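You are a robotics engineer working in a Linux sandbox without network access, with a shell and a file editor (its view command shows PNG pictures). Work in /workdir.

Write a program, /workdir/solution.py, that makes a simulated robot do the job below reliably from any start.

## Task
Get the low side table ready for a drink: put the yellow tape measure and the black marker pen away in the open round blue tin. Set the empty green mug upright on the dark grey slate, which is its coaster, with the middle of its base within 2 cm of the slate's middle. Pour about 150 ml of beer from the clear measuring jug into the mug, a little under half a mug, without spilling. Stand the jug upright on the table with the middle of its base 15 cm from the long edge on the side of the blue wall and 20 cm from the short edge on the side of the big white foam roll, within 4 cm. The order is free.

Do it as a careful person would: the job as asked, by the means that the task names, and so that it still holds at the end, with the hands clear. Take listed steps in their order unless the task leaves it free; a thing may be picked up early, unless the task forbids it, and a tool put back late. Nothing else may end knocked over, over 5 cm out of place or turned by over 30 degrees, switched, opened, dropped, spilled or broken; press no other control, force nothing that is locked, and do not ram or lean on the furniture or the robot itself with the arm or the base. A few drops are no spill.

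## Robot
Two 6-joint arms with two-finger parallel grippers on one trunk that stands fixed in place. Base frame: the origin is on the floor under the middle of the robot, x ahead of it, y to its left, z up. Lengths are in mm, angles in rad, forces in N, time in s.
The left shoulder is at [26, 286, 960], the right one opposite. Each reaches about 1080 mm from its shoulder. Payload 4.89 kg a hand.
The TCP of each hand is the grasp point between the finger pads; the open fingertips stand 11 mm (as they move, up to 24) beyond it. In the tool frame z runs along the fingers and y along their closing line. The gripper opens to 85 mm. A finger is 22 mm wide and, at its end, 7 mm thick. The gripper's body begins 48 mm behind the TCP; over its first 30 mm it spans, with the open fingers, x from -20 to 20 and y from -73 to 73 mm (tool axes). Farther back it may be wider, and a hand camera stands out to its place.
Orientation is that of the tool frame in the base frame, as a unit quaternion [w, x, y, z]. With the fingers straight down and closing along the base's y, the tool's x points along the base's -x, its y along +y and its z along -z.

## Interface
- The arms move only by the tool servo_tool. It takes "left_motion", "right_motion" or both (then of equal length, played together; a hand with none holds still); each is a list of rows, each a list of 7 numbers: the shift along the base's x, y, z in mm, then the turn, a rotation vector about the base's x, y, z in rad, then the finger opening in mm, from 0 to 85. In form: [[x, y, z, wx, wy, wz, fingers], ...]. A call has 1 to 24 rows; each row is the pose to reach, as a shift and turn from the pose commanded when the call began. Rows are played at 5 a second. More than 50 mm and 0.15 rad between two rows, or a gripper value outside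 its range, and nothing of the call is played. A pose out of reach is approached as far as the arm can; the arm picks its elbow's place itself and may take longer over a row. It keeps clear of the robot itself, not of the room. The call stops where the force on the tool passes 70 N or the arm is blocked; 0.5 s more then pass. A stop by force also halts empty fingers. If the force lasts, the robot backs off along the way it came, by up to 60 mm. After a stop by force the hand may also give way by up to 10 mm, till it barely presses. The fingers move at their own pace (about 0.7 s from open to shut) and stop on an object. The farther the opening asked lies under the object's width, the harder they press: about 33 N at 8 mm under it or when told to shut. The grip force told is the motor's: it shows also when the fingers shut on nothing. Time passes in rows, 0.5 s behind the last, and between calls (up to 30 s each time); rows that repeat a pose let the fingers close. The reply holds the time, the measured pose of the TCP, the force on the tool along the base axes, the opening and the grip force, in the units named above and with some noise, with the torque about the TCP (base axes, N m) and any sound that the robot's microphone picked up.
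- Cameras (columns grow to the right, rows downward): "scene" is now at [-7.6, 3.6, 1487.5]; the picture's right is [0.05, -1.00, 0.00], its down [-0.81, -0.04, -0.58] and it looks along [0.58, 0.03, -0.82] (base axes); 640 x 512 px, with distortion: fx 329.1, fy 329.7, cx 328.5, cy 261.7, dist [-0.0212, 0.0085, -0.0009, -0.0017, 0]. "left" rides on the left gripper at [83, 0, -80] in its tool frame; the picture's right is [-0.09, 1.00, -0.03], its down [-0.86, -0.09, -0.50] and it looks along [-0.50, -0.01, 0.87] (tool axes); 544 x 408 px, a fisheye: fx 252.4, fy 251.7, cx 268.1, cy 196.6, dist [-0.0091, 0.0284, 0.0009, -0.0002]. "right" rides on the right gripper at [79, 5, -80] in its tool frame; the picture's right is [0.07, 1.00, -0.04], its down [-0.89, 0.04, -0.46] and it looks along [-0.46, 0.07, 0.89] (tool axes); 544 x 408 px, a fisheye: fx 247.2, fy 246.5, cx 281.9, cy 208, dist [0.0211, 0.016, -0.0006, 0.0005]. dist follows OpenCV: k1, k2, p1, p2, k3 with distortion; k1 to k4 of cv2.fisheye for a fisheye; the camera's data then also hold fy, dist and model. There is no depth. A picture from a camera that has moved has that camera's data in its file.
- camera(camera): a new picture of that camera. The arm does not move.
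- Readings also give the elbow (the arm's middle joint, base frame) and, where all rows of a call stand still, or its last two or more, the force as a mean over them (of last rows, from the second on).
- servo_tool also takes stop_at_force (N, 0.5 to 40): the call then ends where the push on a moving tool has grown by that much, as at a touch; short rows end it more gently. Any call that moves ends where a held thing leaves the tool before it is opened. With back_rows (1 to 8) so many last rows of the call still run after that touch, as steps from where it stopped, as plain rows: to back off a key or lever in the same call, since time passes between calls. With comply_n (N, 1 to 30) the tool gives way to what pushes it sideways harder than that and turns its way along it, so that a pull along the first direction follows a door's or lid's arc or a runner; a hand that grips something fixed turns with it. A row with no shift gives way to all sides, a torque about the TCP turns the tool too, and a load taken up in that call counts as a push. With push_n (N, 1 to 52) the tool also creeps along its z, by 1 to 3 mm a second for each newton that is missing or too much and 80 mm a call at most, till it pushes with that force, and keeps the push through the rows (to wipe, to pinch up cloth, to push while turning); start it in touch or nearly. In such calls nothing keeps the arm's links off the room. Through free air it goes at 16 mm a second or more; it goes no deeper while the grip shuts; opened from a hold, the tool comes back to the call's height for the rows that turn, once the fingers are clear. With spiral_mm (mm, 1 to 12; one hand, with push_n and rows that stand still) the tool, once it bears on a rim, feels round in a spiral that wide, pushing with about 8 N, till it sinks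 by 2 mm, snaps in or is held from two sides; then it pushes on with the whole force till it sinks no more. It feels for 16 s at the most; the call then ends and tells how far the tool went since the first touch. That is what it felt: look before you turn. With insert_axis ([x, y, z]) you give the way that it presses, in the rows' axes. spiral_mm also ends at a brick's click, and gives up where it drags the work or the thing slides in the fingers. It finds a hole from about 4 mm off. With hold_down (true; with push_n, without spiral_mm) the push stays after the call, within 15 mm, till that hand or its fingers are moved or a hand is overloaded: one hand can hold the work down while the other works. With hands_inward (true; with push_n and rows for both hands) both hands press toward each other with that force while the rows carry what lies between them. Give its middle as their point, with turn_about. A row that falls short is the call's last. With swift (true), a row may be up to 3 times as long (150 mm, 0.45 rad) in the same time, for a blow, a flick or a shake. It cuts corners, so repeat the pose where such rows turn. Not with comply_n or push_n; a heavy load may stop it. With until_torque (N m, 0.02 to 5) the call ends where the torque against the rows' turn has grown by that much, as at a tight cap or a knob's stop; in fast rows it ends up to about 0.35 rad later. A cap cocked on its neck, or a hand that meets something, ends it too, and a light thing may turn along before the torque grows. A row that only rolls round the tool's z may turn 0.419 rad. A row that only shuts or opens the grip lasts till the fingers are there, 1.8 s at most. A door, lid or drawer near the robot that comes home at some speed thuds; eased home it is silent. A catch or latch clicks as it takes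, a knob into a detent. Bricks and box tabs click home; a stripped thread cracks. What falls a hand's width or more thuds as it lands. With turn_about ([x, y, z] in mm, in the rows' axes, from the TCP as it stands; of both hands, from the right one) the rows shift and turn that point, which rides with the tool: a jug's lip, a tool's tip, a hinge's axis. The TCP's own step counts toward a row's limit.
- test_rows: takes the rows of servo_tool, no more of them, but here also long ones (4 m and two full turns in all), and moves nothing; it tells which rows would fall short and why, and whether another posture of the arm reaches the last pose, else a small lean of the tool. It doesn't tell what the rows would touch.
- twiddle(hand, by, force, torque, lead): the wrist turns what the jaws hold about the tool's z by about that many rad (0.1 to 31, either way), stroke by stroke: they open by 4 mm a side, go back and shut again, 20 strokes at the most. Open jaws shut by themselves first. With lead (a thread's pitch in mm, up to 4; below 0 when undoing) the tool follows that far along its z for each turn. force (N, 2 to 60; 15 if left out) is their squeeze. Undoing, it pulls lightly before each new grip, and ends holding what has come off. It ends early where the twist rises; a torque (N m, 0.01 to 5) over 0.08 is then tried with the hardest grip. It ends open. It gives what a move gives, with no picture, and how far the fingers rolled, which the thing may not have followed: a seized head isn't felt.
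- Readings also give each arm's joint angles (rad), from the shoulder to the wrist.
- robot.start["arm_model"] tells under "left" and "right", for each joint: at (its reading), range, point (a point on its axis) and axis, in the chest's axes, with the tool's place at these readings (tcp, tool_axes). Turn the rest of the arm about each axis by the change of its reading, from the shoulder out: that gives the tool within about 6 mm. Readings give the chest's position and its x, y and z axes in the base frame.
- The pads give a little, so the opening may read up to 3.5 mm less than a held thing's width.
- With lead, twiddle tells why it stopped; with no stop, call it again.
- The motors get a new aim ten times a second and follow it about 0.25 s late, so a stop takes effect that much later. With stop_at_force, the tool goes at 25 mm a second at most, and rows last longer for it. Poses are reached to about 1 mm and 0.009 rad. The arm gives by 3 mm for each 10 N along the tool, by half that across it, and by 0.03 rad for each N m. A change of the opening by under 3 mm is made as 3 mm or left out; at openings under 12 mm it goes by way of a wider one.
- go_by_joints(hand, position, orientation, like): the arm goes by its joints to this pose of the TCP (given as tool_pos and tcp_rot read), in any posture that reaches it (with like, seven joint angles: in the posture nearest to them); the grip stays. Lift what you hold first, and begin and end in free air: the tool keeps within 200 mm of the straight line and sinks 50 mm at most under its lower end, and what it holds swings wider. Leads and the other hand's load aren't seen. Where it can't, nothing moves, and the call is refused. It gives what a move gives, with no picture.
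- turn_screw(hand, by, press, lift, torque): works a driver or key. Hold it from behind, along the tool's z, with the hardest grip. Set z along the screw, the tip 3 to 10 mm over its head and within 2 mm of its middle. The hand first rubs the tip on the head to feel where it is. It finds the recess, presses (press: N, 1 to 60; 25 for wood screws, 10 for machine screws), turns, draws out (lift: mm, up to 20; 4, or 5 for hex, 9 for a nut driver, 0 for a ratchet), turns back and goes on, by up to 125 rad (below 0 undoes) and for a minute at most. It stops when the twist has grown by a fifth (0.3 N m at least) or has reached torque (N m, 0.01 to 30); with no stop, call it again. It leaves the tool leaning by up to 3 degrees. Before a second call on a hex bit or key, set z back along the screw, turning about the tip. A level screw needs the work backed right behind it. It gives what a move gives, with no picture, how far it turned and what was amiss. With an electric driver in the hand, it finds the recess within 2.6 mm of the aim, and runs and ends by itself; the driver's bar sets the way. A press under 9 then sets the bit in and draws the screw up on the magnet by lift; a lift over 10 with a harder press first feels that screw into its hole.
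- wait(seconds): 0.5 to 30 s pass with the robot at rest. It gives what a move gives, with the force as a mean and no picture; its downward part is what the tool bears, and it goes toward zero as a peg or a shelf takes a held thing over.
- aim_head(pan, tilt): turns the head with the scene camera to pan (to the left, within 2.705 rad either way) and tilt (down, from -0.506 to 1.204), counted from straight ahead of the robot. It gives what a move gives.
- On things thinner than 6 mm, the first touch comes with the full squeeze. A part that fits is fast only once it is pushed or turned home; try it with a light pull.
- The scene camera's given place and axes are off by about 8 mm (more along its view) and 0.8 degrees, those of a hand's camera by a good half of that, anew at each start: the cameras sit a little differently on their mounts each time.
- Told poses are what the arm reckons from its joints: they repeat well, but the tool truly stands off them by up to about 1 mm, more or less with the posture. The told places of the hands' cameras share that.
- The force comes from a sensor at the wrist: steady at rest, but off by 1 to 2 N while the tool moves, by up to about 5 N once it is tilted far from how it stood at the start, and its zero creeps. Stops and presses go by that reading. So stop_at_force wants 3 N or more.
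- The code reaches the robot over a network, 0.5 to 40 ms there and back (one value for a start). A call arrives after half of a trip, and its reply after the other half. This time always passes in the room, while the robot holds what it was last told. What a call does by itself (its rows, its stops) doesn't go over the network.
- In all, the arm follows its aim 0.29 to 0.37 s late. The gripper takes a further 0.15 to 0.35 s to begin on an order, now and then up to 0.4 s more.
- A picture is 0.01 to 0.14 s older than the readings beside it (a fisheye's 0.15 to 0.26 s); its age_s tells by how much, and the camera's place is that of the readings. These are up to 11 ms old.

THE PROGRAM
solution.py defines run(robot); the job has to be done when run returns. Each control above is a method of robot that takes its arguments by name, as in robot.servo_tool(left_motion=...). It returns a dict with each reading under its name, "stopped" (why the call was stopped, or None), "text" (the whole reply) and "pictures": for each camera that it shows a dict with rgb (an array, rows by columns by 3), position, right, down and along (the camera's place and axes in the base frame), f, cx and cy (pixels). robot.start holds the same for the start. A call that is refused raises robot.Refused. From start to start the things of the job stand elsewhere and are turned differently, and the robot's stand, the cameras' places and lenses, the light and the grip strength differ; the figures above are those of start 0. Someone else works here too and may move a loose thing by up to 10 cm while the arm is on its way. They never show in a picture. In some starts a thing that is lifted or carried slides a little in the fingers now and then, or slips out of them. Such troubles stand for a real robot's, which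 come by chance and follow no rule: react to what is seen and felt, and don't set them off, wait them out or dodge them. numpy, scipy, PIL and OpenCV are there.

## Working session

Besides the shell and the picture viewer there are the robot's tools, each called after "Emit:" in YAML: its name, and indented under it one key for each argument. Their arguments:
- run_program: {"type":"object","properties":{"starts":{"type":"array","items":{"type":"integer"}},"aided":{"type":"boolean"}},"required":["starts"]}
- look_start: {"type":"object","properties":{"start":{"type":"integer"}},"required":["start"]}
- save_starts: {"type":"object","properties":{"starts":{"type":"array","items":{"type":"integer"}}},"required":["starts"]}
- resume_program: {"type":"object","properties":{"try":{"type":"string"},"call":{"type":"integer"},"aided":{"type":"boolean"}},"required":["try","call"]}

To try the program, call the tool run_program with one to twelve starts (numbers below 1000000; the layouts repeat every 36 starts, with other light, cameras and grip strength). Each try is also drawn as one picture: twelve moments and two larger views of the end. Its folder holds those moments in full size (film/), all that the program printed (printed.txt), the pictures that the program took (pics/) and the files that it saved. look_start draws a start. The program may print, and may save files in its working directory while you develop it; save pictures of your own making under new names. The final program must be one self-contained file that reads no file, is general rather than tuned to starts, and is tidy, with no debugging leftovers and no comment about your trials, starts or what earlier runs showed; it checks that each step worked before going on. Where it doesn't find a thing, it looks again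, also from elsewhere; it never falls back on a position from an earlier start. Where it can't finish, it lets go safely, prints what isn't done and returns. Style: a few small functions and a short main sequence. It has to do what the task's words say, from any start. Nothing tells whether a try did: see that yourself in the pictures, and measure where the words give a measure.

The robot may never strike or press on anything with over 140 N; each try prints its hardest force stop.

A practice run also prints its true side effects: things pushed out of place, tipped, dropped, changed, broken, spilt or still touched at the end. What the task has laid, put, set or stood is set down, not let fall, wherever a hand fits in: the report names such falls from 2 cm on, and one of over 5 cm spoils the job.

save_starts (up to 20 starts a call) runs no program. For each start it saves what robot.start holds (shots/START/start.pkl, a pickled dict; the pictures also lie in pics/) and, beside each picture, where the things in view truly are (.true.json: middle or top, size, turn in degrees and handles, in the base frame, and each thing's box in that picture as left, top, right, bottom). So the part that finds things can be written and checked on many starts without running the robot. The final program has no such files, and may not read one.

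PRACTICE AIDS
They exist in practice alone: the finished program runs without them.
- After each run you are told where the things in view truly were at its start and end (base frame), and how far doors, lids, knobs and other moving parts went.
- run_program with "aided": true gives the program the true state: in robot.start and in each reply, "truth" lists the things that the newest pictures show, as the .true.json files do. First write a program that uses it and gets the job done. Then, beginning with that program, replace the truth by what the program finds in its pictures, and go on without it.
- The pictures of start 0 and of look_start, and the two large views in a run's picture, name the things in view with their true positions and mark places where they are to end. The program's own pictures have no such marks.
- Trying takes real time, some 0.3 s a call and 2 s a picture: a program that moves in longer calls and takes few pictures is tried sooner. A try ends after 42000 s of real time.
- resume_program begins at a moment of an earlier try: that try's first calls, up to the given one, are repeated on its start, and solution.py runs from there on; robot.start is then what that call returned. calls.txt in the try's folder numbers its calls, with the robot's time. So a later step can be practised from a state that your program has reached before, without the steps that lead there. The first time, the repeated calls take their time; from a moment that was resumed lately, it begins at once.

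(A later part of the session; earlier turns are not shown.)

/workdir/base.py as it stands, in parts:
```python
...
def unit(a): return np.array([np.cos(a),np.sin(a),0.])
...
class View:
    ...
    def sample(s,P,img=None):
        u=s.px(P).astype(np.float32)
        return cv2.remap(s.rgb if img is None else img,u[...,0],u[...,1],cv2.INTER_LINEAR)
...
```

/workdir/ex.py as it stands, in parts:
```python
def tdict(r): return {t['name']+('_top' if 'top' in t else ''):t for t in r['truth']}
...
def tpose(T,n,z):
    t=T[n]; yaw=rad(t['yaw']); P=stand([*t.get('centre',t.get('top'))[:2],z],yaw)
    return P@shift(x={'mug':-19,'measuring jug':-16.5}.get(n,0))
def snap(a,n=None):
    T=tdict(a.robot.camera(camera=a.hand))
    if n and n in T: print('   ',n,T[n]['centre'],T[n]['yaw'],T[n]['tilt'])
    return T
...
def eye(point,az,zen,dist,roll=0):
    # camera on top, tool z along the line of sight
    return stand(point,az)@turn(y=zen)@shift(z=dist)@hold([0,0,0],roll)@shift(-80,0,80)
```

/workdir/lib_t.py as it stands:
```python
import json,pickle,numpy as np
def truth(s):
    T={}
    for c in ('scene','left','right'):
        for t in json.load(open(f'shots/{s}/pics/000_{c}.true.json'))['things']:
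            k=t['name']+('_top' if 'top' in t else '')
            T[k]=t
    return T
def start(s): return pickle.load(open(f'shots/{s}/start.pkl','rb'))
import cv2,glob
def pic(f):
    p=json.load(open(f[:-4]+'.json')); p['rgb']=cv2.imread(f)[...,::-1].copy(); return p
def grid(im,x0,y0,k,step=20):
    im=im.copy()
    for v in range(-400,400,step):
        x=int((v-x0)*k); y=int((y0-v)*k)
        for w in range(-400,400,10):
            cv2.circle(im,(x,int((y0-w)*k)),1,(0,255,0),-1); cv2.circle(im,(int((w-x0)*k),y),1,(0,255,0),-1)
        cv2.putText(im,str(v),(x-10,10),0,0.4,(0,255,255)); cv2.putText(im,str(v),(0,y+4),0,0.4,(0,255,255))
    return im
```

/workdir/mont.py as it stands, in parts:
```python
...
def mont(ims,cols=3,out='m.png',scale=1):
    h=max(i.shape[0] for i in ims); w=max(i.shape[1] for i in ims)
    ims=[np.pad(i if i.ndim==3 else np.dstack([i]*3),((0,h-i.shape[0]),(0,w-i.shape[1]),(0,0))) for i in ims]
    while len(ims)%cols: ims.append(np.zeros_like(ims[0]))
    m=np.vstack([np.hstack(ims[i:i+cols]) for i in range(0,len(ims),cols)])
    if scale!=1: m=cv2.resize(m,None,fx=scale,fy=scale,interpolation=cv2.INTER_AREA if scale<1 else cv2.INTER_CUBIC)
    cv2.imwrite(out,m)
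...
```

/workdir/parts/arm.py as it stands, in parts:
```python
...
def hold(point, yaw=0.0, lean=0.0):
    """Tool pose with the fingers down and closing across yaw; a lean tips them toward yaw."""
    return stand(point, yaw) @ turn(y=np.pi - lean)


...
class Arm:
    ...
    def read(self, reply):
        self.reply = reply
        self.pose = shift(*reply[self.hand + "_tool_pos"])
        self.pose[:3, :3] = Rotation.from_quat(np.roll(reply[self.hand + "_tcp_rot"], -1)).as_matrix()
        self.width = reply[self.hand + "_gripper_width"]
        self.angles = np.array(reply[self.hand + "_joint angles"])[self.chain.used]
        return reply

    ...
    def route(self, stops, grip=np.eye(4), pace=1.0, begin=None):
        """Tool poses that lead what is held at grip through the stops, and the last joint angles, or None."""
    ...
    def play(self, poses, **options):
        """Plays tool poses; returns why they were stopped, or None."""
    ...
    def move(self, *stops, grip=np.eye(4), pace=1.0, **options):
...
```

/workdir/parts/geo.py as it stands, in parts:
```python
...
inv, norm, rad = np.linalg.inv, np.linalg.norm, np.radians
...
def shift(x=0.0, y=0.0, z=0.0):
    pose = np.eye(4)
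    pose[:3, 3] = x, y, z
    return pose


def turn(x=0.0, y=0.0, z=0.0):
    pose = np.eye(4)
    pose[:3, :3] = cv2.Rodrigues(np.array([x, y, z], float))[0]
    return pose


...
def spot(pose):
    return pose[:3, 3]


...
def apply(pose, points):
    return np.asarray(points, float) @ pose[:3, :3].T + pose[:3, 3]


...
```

View /workdir/m.png

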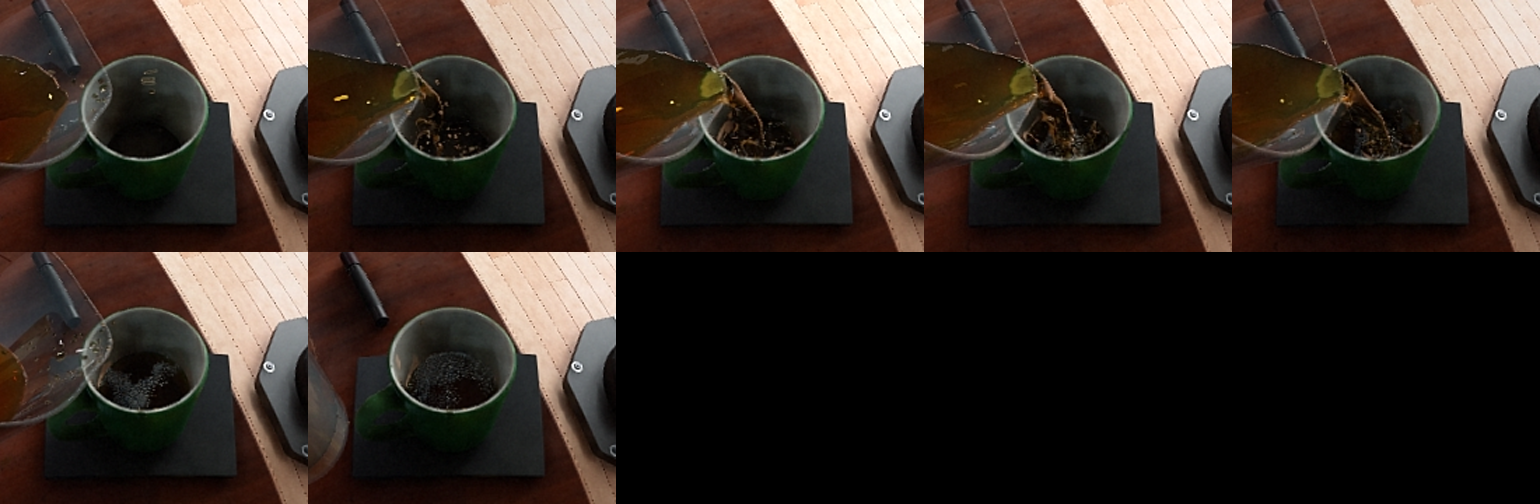

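```bash
cd /workdir && python3 - <<'E'
from lib_t import *
import cv2
o=[]
for s in range(40):
    S=start(s); r=[]
    for c in ('left','right'):
        im=S['pictures'][c]['rgb'].astype(np.float32)
        from base import *
        tb=truth(s)['low side table_top']; a=np.radians(tb['yaw']); g=np.mgrid[-250:250:4,-330:330:4]
        v=View(S['pictures'][c]); P=np.array(tb['top'])+g[0][...,None]*unit(a)+g[1][...,None]*unit(a+np.pi/2)
        m=np.median(v.sample(P).reshape(-1,3),0); n=np.median(v.sample(P,np.abs(im-cv2.blur(im,(5,5))).mean(2)))
        r.append('%s %.1f'%(m.astype(int),n))
    print(s,*r,end=' | ' if s%2==0 else '\n')
E
cat > e6.py <<'E'
def run(robot):
    T=tdict(robot.start); z=T['low side table_top']['top'][2]
    R=Arm(robot,'right'); L=Arm(robot,'left')
    def shot(a,*p):
        a.play(a.route(p)[0]+[p[-1]]*2); return snap(a)
    L.opening=R.opening=30
    R.move(hold([430,-300,850]))
    for a in (L,R):
        s=a.side
        for p in (hold([760,100*s,850]),hold([700,-40*s,780],-1.2*s,-.1),hold([620,180*s,760],1.1*s,-.5)): shot(a,p)
        if a is L:
            for n in ('tape measure','marker pen'):
                P=tpose(T,n,z)@turn(z=np.pi/2*(n=='marker pen'))
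                for y in (0,np.pi):
                    if a.route([P@hold([0,0,200],y)]): shot(a,P@hold([0,0,200],y)); break
            L.move(hold([430,320,850]))
    for n in ('mug','measuring jug'):
        P=tpose(T,n,z)
        for l in (0,.3,.5):
            p=hold(spot(P)+[-20,35,220],0,l)
            if R.route([p]): shot(R,p); break
    import json; json.dump(T,open('T.json','w'))
E
cat parts/geo.py parts/arm.py ex.py e6.py > solution.py; for s in 1 10 13 23 30 33; do python3 mock.py $s | tail -1; done
```

```text
0 [66 43 38] 1.2 [53 38 34] 1.4 | 1 [65 50 42] 1.2 [45 29 27] 1.2
2 [54 38 35] 1.0 [56 39 30] 1.4 | 3 [59 37 30] 1.5 [47 32 27] 2.4
4 [70 40 33] 0.9 [53 33 33] 1.5 | 5 [61 42 33] 1.7 [61 41 35] 1.5
6 [55 39 36] 1.7 [44 27 22] 1.3 | 7 [55 37 36] 2.0 [52 35 31] 1.4
8 [68 44 39] 1.3 [49 32 30] 1.4 | 9 [48 30 24] 1.3 [60 35 31] 1.3
10 [53 37 35] 1.1 [39 25 23] 1.1 | 11 [64 44 37] 1.2 [47 31 27] 1.4
12 [63 45 38] 1.8 [65 41 37] 1.3 | 13 [54 41 38] 1.4 [43 30 27] 1.0
14 [46 28 26] 1.0 [43 31 28] 1.2 | 15 [64 42 39] 1.5 [39 30 27] 2.4
16 [56 34 28] 1.6 [46 28 27] 1.1 | 17 [49 35 30] 1.0 [65 39 34] 1.8
18 [76 47 44] 1.0 [50 34 31] 1.2 | 19 [74 55 47] 2.0 [54 37 37] 1.3
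20 [65 41 34] 1.7 [59 35 32] 1.3 | 21 [44 30 25] 1.1 [60 42 46] 1.4
22 [56 40 34] 1.2 [50 35 30] 2.1 | 23 [64 37 27] 1.9 [53 30 26] 1.4
24 [57 37 35] 1.3 [44 32 30] 1.7 | 25 [76 53 47] 1.2 [63 43 41] 1.5
26 [64 45 38] 1.1 [39 30 27] 1.4 | 27 [74 51 51] 1.1 [49 31 29] 1.2
28 [80 58 52] 1.1 [47 32 31] 1.6 | 29 [59 36 29] 1.8 [42 29 27] 1.6
30 [60 46 42] 1.4 [59 40 29] 2.0 | 31 [63 48 43] 1.6 [57 36 28] 1.1
32 [76 56 42] 1.8 [66 43 36] 1.3 | 33 [53 40 38] 1.1 [59 40 36] 1.4
34 [68 57 56] 2.3 [46 36 32] 1.4 | 35 [68 43 40] 1.3 [67 44 36] 1.5
36 [75 48 48] 1.0 [49 35 35] 2.1 | 37 [67 46 38] 1.6 [38 25 24] 1.1
38 [57 40 40] 1.1 [55 39 35] 1.7 | 39 [58 41 32] 1.5 [54 34 25] 2.0
ok 14
ok 16
ok 14
ok 16
ok 16
ok 16
```

Emit:
run_program:
  starts: [1,10,13,15,30,34]
  aided: true

```text
start 1: the program ran to its end; ended at 52 s after 24 calls; force stops 0; side effects: none; picture: runs/010_start1/film.png
truly, at the start (base frame, mm): tape measure middle [443.0, 233.0, 469.0], turned 92.0 degrees; biscuit tin middle [748.0, 72.0, 474.0], turned -7.0 degrees; marker pen middle [529.0, -171.0, 440.0], turned -2.0 degrees; mug middle [508.0, -290.0, 479.0], turned -2.0 degrees; slate top [516.0, 46.0, 441.0], turned -64.0 degrees; measuring jug middle [741.0, -173.0, 504.0], turned -2.0 degrees; low side table top [704.0, 29.0, 432.0], turned -2.0 degrees; plastic strip coil middle [634.0, 214.0, 474.0], turned 28.0 degrees; torch button middle [509.0, 312.0, 469.0], slid to -0.0 (shut 0.0, open 2.0); tape measure lock middle [445.0, 188.0, 472.0], slid to 0.1 (shut 0.0, open 8.0); orange torch middle [512.0, 306.0, 452.0], turned 118.0 degrees; measuring tape middle [443.0, 219.0, 438.0], slid to -0.0 (shut 0.0, open 204.0); dark cabinet left door middle [752.0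, 568.0, 819.0], turned to 0.0 degrees (shut 0.0, open 100.0); slate middle [516.0, 46.0, 436.0], turned -64.0 degrees; marker cap middle [529.0, -219.0, 441.0], turned -2.0 degrees; lid middle [864.0, 293.0, 449.0], turned -2.0 degrees
truly, at the end (base frame, mm): tape measure middle [443.0, 233.0, 469.0], turned 92.0 degrees; biscuit tin middle [748.0, 72.0, 474.0], turned -7.0 degrees; marker pen middle [529.0, -171.0, 440.0], turned -2.0 degrees; mug middle [508.0, -290.0, 479.0], turned -2.0 degrees; slate top [516.0, 46.0, 441.0], turned -64.0 degrees; measuring jug middle [741.0, -173.0, 504.0], turned -2.0 degrees; low side table top [704.0, 29.0, 432.0], turned -2.0 degrees; marker cap middle [529.0, -219.0, 441.0], turned -2.0 degrees; slate middle [516.0, 46.0, 436.0], turned -64.0 degrees; lot sticker middle [909.0, -303.0, 432.0], turned -2.0 degrees; torch button middle [509.0, 312.0, 469.0], slid to -0.0 (shut 0.0, open 2.0); tape measure lock middle [445.0, 188.0, 472.0], slid to 0.1 (shut 0.0, open 8.0); plastic strip coil middle [634.0, 214.0, 474.0], turned 28.0 degrees; orange torch middle [512.0, 306.0, 452.0], turned 118.0 degrees; dark cabinet left door middle [752.0, 568.0, 819.0], turned to 0.0 degrees (shut 0.0, open 100.0); measuring tape middle [443.0, 219.0, 438.0], slid to -0.0 (shut 0.0, open 204.0)
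truly, parts that move: torch button slides from 0 (shut) to 2 (open) mm: -0 at the start, -0 to -0 on the way, -0 at the end; tape measure lock slides from 0 (shut) to 8 (open) mm: 0.1 at the start, 0.1 to 0.1 on the way, 0.1 at the end; measuring tape slides from 0 (shut) to 204 (open) mm: -0 at the start, -0 to -0 on the way, -0 at the end; dark cabinet left door turns from 0 (shut) to 100 (open) degrees: 0 at the start, 0 to 0 on the way, 0 at the end

start 10: the program ran to its end; ended at 63 s after 26 calls; force stops 0; side effects: none; picture: runs/010_start10/film.png
truly, at the start (base frame, mm): tape measure middle [647.0, 267.0, 469.0], turned -95.0 degrees; biscuit tin middle [851.0, 242.0, 475.0], turned 5.0 degrees; marker pen middle [639.0, -54.0, 440.0], turned 5.0 degrees; mug middle [824.0, -155.0, 480.0], turned 5.0 degrees; slate top [624.0, 114.0, 441.0], turned 173.0 degrees; measuring jug middle [849.0, -29.0, 505.0], turned 5.0 degrees; low side table top [787.0, 166.0, 432.0], turned 5.0 degrees; marker cap middle [645.0, -102.0, 441.0], turned 5.0 degrees; plastic strip coil middle [694.0, 413.0, 471.0], turned -3.0 degrees; slate middle [624.0, 114.0, 437.0], turned 173.0 degrees; torch button middle [543.0, 455.0, 470.0], slid to -0.0 (shut 0.0, open 2.0); orange torch middle [543.0, 449.0, 452.0], turned 86.0 degrees
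truly, at the end (base frame, mm): tape measure middle [647.0, 267.0, 469.0], turned -95.0 degrees; biscuit tin middle [851.0, 242.0, 475.0], turned 5.0 degrees; marker pen middle [639.0, -54.0, 440.0], turned 5.0 degrees; mug middle [824.0, -155.0, 480.0], turned 5.0 degrees; slate top [624.0, 114.0, 441.0], turned 173.0 degrees; measuring jug middle [849.0, -29.0, 505.0], turned 5.0 degrees; low side table top [787.0, 166.0, 432.0], turned 5.0 degrees; marker cap middle [645.0, -102.0, 441.0], turned 5.0 degrees; slate middle [624.0, 114.0, 437.0], turned 173.0 degrees; lot sticker middle [1032.0, -136.0, 433.0], turned 5.0 degrees; orange torch middle [543.0, 449.0, 452.0], turned 86.0 degrees
truly, parts that move: torch button slides from 0 (shut) to 2 (open) mm: -0 at the start, -0 to -0 on the way, -0 at the end; tape measure lock slides from 0 (shut) to 8 (open) mm: 0.1 at the start, 0.1 to 0.1 on the way, 0.1 at the end; tool case lid turns from 0 (shut) to 105 (open) degrees: -0 at the start, -0 to -0 on the way, -0 at the end

start 13: the program ran to its end; ended at 54 s after 24 calls; force stops 0; side effects: none; picture: runs/010_start13/film.png
truly, at the start (base frame, mm): tape measure middle [651.0, 203.0, 474.0], turned 4.0 degrees; biscuit tin middle [851.0, 129.0, 479.0], turned 0.0 degrees; marker pen middle [614.0, -148.0, 445.0], turned 0.0 degrees; mug middle [695.0, -264.0, 484.0], turned 0.0 degrees; slate top [654.0, 39.0, 446.0], turned -104.0 degrees; measuring jug middle [856.0, -210.0, 509.0], turned 86.0 degrees; low side table top [781.0, 59.0, 437.0], turned 0.0 degrees; tape measure lock middle [607.0, 200.0, 477.0], slid to 0.1 (shut 0.0, open 8.0); packing foam roll middle [604.0, -604.0, 447.0], turned 0.0 degrees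; plastic strip coil middle [725.0, 328.0, 474.0], turned 5.0 degrees; orange torch middle [582.0, 309.0, 457.0], turned 106.0 degrees; measuring tape middle [638.0, 202.0, 443.0], slid to -0.0 (shut 0.0, open 204.0); marker cap middle [617.0, -196.0, 445.0], turned 0.0 degrees; dark cabinet left door middle [807.0, 599.0, 823.0], turned to 0.0 degrees (shut 0.0, open 100.0); slate middle [654.0, 39.0, 441.0], turned -104.0 degrees; bottle cap middle [768.0, -704.0, 496.0], turned 24.0 degrees
truly, at the end (base frame, mm): tape measure middle [651.0, 203.0, 474.0], turned 4.0 degrees; biscuit tin middle [851.0, 129.0, 479.0], turned 0.0 degrees; marker pen middle [614.0, -148.0, 445.0], turned 0.0 degrees; mug middle [695.0, -264.0, 484.0], turned 0.0 degrees; slate top [654.0, 39.0, 446.0], turned -104.0 degrees; measuring jug middle [856.0, -210.0, 509.0], turned 86.0 degrees; low side table top [781.0, 59.0, 437.0], turned 0.0 degrees; lot sticker middle [999.0, -264.0, 437.0], turned 0.0 degrees; marker cap middle [617.0, -196.0, 445.0], turned 0.0 degrees; slate middle [654.0, 39.0, 441.0], turned -104.0 degrees; orange torch middle [582.0, 309.0, 457.0], turned 106.0 degrees; tape measure lock middle [607.0, 200.0, 477.0], slid to 0.1 (shut 0.0, open 8.0)
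truly, parts that move: tape measure lock slides from 0 (shut) to 8 (open) mm: 0.1 at the start, 0.1 to 0.1 on the way, 0.1 at the end; measuring tape slides from 0 (shut) to 204 (open) mm: -0 at the start, -0 to -0 on the way, -0 at the end; dark cabinet left door turns from 0 (shut) to 100 (open) degrees: 0 at the start, 0 to 0 on the way, 0 at the end; torch button slides from 0 (shut) to 2 (open) mm: -0 at the start, -0 to -0 on the way, -0 at the end; tool case lid turns from 0 (shut) to 105 (open) degrees: -0 at the start, -0 to -0 on the way, -0 at the end

start 15: the program ran to its end; ended at 50 s after 24 calls; force stops 0; side effects: none; picture: runs/010_start15/film.png
truly, at the start (base frame, mm): tape measure middle [593.0, 217.0, 478.0], turned 85.0 degrees; biscuit tin middle [827.0, 174.0, 484.0], turned 1.0 degrees; marker pen middle [596.0, -108.0, 449.0], turned 1.0 degrees; mug middle [790.0, -212.0, 489.0], turned 1.0 degrees; slate top [565.0, 57.0, 450.0], turned 150.0 degrees; measuring jug middle [786.0, -65.0, 514.0], turned -77.0 degrees; low side table top [759.0, 102.0, 441.0], turned 1.0 degrees; plastic strip coil middle [667.0, 385.0, 484.0], turned 36.0 degrees; tape measure lock middle [589.0, 173.0, 481.0], slid to 0.1 (shut 0.0, open 8.0); torch button middle [524.0, 382.0, 479.0], slid to -0.0 (shut 0.0, open 2.0); measuring tape middle [592.0, 204.0, 447.0], slid to -0.0 (shut 0.0, open 204.0); orange torch middle [521.0, 376.0, 461.0], turned 63.0 degrees; dark cabinet left door middle [773.0, 644.0, 828.0], turned to 0.0 degrees (shut 0.0, open 100.0); marker cap middle [600.0, -156.0, 450.0], turned 1.0 degrees; slate middle [565.0, 57.0, 446.0], turned 150.0 degrees; lid middle [902.0, 376.0, 458.0], turned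 1.0 degrees
truly, at the end (base frame, mm): tape measure middle [593.0, 217.0, 478.0], turned 85.0 degrees; biscuit tin middle [827.0, 174.0, 484.0], turned 1.0 degrees; marker pen middle [596.0, -108.0, 449.0], turned 1.0 degrees; mug middle [790.0, -212.0, 489.0], turned 1.0 degrees; slate top [565.0, 57.0, 450.0], turned 150.0 degrees; measuring jug middle [786.0, -65.0, 514.0], turned -77.0 degrees; low side table top [759.0, 102.0, 441.0], turned 1.0 degrees; slate middle [565.0, 57.0, 446.0], turned 150.0 degrees; marker cap middle [600.0, -156.0, 450.0], turned 1.0 degrees; tape measure lock middle [589.0, 173.0, 481.0], slid to 0.1 (shut 0.0, open 8.0); measuring tape middle [592.0, 204.0, 447.0], slid to -0.0 (shut 0.0, open 204.0); lot sticker middle [984.0, -215.0, 442.0], turned 1.0 degrees; torch button middle [524.0, 382.0, 479.0], slid to -0.0 (shut 0.0, open 2.0); orange torch middle [521.0, 376.0, 461.0], turned 63.0 degrees; plastic strip coil middle [667.0, 385.0, 484.0], turned 36.0 degrees
truly, parts that move: tape measure lock slides from 0 (shut) to 8 (open) mm: 0.1 at the start, 0.1 to 0.1 on the way, 0.1 at the end; torch button slides from 0 (shut) to 2 (open) mm: -0 at the start, -0 to -0 on the way, -0 at the end; measuring tape slides from 0 (shut) to 204 (open) mm: -0 at the start, -0 to -0 on the way, -0 at the end; dark cabinet left door turns from 0 (shut) to 100 (open) degrees: 0 at the start, 0 to 0 on the way, 0 at the end; tool case lid turns from 0 (shut) to 105 (open) degrees: -0 at the start, -0 to -0 on the way, -0 at the end

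start 30: the program ran to its end; ended at 64 s after 26 calls; force stops 0; side effects: none; picture: runs/010_start30/film.png
truly, at the start (base frame, mm): tape measure middle [530.0, 129.0, 477.0], turned -105.0 degrees; biscuit tin middle [833.0, 71.0, 482.0], turned -3.0 degrees; marker pen middle [580.0, -191.0, 448.0], turned -3.0 degrees; mug middle [631.0, -310.0, 487.0], turned -3.0 degrees; slate top [601.0, -36.0, 449.0], turned 14.0 degrees; measuring jug middle [941.0, -200.0, 512.0], turned 160.0 degrees; low side table top [759.0, 5.0, 440.0], turned -3.0 degrees; plastic strip coil middle [678.0, 235.0, 477.0], turned -19.0 degrees; tape measure lock middle [542.0, 172.0, 480.0], slid to 0.1 (shut 0.0, open 8.0); dark cabinet left door middle [817.0, 544.0, 826.0], turned to 0.0 degrees (shut 0.0, open 100.0); marker cap middle [579.0, -239.0, 448.0], turned -3.0 degrees; torch button middle [552.0, 305.0, 477.0], slid to -0.0 (shut 0.0, open 2.0); orange torch middle [555.0, 299.0, 459.0], turned 115.0 degrees; slate middle [601.0, -36.0, 444.0], turned 14.0 degrees; lid middle [924.0, 266.0, 456.0], turned -3.0 degrees
truly, at the end (base frame, mm): tape measure middle [530.0, 129.0, 477.0], turned -105.0 degrees; biscuit tin middle [833.0, 71.0, 482.0], turned -3.0 degrees; marker pen middle [580.0, -191.0, 448.0], turned -3.0 degrees; mug middle [631.0, -310.0, 487.0], turned -3.0 degrees; slate top [601.0, -36.0, 449.0], turned 14.0 degrees; measuring jug middle [941.0, -200.0, 512.0], turned 160.0 degrees; low side table top [759.0, 5.0, 440.0], turned -3.0 degrees; lot sticker middle [957.0, -330.0, 440.0], turned -3.0 degrees; orange torch middle [555.0, 299.0, 459.0], turned 115.0 degrees; slate middle [601.0, -36.0, 444.0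], turned 14.0 degrees; marker cap middle [579.0, -239.0, 448.0], turned -3.0 degrees; dark cabinet left door middle [817.0, 544.0, 826.0], turned to 0.0 degrees (shut 0.0, open 100.0)
truly, parts that move: tape measure lock slides from 0 (shut) to 8 (open) mm: 0.1 at the start, 0.1 to 0.1 on the way, 0.1 at the end; dark cabinet left door turns from 0 (shut) to 100 (open) degrees: 0 at the start, 0 to 0 on the way, 0 at the end; torch button slides from 0 (shut) to 2 (open) mm: -0 at the start, -0 to -0 on the way, -0 at the end

start 34: the program ran to its end; ended at 61 s after 26 calls; force stops 0; side effects: none; picture: runs/010_start34/film.png
truly, at the start (base frame, mm): tape measure middle [479.0, 301.0, 482.0], turned -60.0 degrees; biscuit tin middle [817.0, 251.0, 487.0], turned 6.0 degrees; marker pen middle [610.0, -49.0, 453.0], turned 6.0 degrees; mug middle [698.0, 22.0, 492.0], turned 6.0 degrees; slate top [573.0, 164.0, 454.0], turned -92.0 degrees; measuring jug middle [869.0, -41.0, 517.0], turned 98.0 degrees; low side table top [755.0, 174.0, 445.0], turned 6.0 degrees; plastic strip coil middle [664.0, 395.0, 481.0], turned 11.0 degrees; dark cabinet left door middle [725.0, 715.0, 831.0], turned to 0.0 degrees (shut 0.0, open 100.0); torch button middle [491.0, 459.0, 482.0], slid to -0.0 (shut 0.0, open 2.0); orange torch middle [493.0, 452.0, 464.0], turned 104.0 degrees; tape measure lock middle [457.0, 340.0, 485.0], slid to 0.1 (shut 0.0, open 8.0); marker cap middle [618.0, -96.0, 453.0], turned 6.0 degrees; lid middle [876.0, 458.0, 461.0], turned 6.0 degrees; slate middle [573.0, 164.0, 449.0], turned -92.0 degrees
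truly, at the end (base frame, mm): tape measure middle [479.0, 301.0, 482.0], turned -60.0 degrees; biscuit tin middle [817.0, 251.0, 487.0], turned 6.0 degrees; marker pen middle [610.0, -49.0, 453.0], turned 6.0 degrees; mug middle [698.0, 22.0, 492.0], turned 6.0 degrees; slate top [573.0, 164.0, 454.0], turned -92.0 degrees; measuring jug middle [869.0, -41.0, 517.0], turned 98.0 degrees; low side table top [755.0, 174.0, 445.0], turned 6.0 degrees; lot sticker middle [1006.0, -124.0, 445.0], turned 6.0 degrees; marker cap middle [618.0, -96.0, 453.0], turned 6.0 degrees; slate middle [573.0, 164.0, 449.0], turned -92.0 degrees; orange torch middle [493.0, 452.0, 464.0], turned 104.0 degrees
truly, parts that move: dark cabinet left door turns from 0 (shut) to 100 (open) degrees: 0 at the start, 0 to 0 on the way, 0 at the end; torch button slides from 0 (shut) to 2 (open) mm: -0 at the start, -0 to -0 on the way, -0 at the end; tape measure lock slides from 0 (shut) to 8 (open) mm: 0.1 at the start, 0.1 to 0.1 on the way, 0.1 at the end
```

```bash
cd /workdir; ls runs; ls runs/*start34 runs/*start34/pics | tr '\n' ' '
```

```text
003_start2
004_start2
005_start2
006_start3
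007_start3
008_start3
009_start3
010_start1
010_start10
010_start13
010_start15
010_start30
010_start34
runs/010_start34: T.json calls.txt film film.png pics printed.txt solution.py  runs/010_start34/pics: 000_left.json 000_left.png 000_right.json 000_right.png 000_scene.json 000_scene.png 004_left.json 004_left.png 006_left.json 006_left.png 010_left.json 010_left.png 014_left.json 014_left.png 018_left.json 018_left.png 022_right.json 022_right.png 025_right.json 025_right.png 029_right.json 029_right.png 032_right.json 032_right.png 034_right.json 034_right.png 
```

```bash
cd /workdir && cat > parts/view.py <<'E'

# ---------------------------------------------------------------- pictures

class View:
    """A fisheye picture, with the camera's pose and the pixels that the own hand leaves free."""

    def __init__(self, picture, mount=np.eye(4), hand=()):
        self.rgb = cv2.GaussianBlur(np.asarray(picture["rgb"], np.float32), (0, 0), 0.7)
        self.pose = shift(*picture["position"])
        self.pose[:3, :3] = np.array([picture["right"], picture["down"], picture["along"]]).T
        self.pose = self.pose @ mount
        self.lens = np.array([[picture["f"], 0, picture["cx"]], [0, picture["fy"], picture["cy"]], [0, 0, 1]])
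        self.dist = np.array(picture["dist"], float)
        rows, columns = np.indices(self.rgb.shape[:2])
        self.free = np.float32(np.hypot(columns - picture["cx"], rows - picture["cy"]) < 1.08 * picture["f"])
        for part in hand:
            cv2.fillConvexPoly(self.free, cv2.convexHull(np.int32(self.pixels(part))), 0)

    def pixels(self, points):
        local = apply(inv(self.pose), points)
        across = np.hypot(local[..., 0], local[..., 1]) + 1e-9
        angle = np.arctan2(across, local[..., 2])
        scale = angle * np.polyval([*self.dist[::-1], 1], angle ** 2) / across
        return local[..., :2] * scale[..., None] * self.lens.diagonal()[:2] + self.lens[:2, 2]

    def rays(self, pixels):
        """Unit rays in the camera's own axes."""
        flat = cv2.fisheye.undistortPoints(np.array(pixels, float).reshape(-1, 1, 2), self.lens, self.dist)[:, 0]
        rays = np.c_[flat, np.ones(len(flat))]
        return rays / norm(rays, axis=1)[:, None]

    def sample(self, points):
        """Colours at a two-dimensional array of points, and how far each is in view."""
        pixels = np.float32(self.pixels(points))
        return tuple(cv2.remap(image, pixels, None, cv2.INTER_LINEAR) for image in (self.rgb, self.free))


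def calibrate(views):
    """The correction of a camera's mount that makes the rays to matching features meet."""
    sift, contrast = cv2.SIFT_create(contrastThreshold=0.02), cv2.createCLAHE(3.0, (4, 4))
    features = [sift.detectAndCompute(contrast.apply(np.uint8(16 * np.sqrt(0.99 * view.rgb.mean(2)))), np.uint8(view.free))
                for view in views]
    pairs = []
    for (a, (keys_a, marks_a)), (b, (keys_b, marks_b)) in itertools.combinations(zip(views, features), 2):
        matches = [best for best, second in cv2.BFMatcher().knnMatch(marks_a, marks_b, k=2) if best.distance < 0.75 * second.distance]
        if matches:
            pairs.append((a.pose, a.rays([keys_a[m.queryIdx].pt for m in matches]),
                          b.pose, b.rays([keys_b[m.trainIdx].pt for m in matches])))

    def mount(x):
        return shift(*4 * x[:3]) @ turn(*0.008 * x[3:])

    def misses(x):
        result = [0.3 * x]
        for a, rays_a, b, rays_b in pairs:
            a, b = a @ mount(x), b @ mount(x)
            rays_a, rays_b, base = rays_a @ a[:3, :3].T, rays_b @ b[:3, :3].T, spot(b) - spot(a)
            across_a, across_b = np.cross(base, rays_a), np.cross(base, rays_b)
            result.append(250 * (across_a * rays_b).sum(1) / np.hypot(norm(across_a, axis=1), norm(across_b, axis=1)))
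        return np.concatenate(result)

    x = np.zeros(6)
    for pixels in (3, 1, 0.4):
        x = least_squares(misses, x, loss="cauchy", f_scale=pixels).x
    print([len(p[1]) for p in pairs], (np.abs(misses(x)) < 0.7).sum(), x.round(2))  #DBG
    return mount(x)

E
cat > data.py <<'E'
from lib_t import *; from mont import mont
for f in ('geo','view'): exec(open(f'parts/{f}.py').read())
exec(open('ex.py').read())
def load(d):
    T=json.load(open(d+'/T.json')); V={}
    for h in ('left','right'):
        P=[pic(f) for f in sorted(glob.glob(f'{d}/pics/*{h}.png'))]
        m=calibrate([View(p) for p in P[:4]]); V[h]=[View(p,m) for p in P]; V[h+'0']=[View(p) for p in P]; V[h+'m']=m
    return T,V
def gam(im): return (255*(np.clip(im,0,255)/255.)**0.6).astype(np.uint8)[...,::-1].copy()
E
python3 -c "
from data import *
ims=[];raw=[]
for d in sorted(glob.glob('runs/010*')):
    T,V=load(d); z=T['slate_top']['top'][2]; S=tpose(T,'slate_top',z)
    g=np.mgrid[100:-100:-1,75:-75:-1]; P=apply(S,np.stack([g[0],g[1],0*g[0]],-1))
    for k,i in (('left0',1),('left',1),('left',2),('left',3),('right0',1),('right',1),('right',2),('right',3),('left',5)):
        im=gam(V[k][i].sample(P)[0]); 
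        for x in (15,135):
            for y in (15,185): cv2.drawMarker(im,(x,y),(0,255,0),0,14)
        ims.append(im)
mont(ims,9)
"
```

```text
[61, 46, 82, 113, 81, 81] 249 [-0.45  0.71  2.07 -1.19 -0.64 -0.41]
[60, 31, 55, 89, 60, 75] 176 [-0.96  0.56  0.02 -0.32  0.4   0.53]
[68, 47, 116, 110, 113, 106] 352 [ 1.31  0.79  0.57  1.08 -0.25 -0.86]
[128, 77, 126, 110, 78, 91] 361 [-0.51  2.34  1.93  0.1   0.08 -0.63]
[60, 30, 57, 77, 65, 60] 164 [ 1.49  0.16  0.26  0.73 -0.02 -0.16]
[57, 62, 43, 113, 84, 91] 252 [ 0.51  0.33  0.18 -0.12 -0.09  0.45]
[57, 16, 72, 103, 96, 95] 204 [ 0.01  0.01 -0.42 -0.63 -0.28  0.86]
[31, 27, 46, 81, 75, 75] 119 [ 0.52  0.7  -1.3  -0.28 -0.03  1.29]
[195, 45, 109, 80, 66, 55] 312 [-0.36 -0.06 -0.88 -0.02 -0.6   0.19]
[50, 42, 35, 118, 58, 55] 126 [ 0.47 -3.46 -2.25 -1.9  -0.38 -0.5 ]
[42, 30, 35, 76, 85, 67] 47 [ 4.98  9.26  7.86  7.55 -2.02 -3.93]
[148, 75, 155, 104, 83, 83] 406 [ 1.12 -0.04 -0.34  1.49  0.35  0.49]
```

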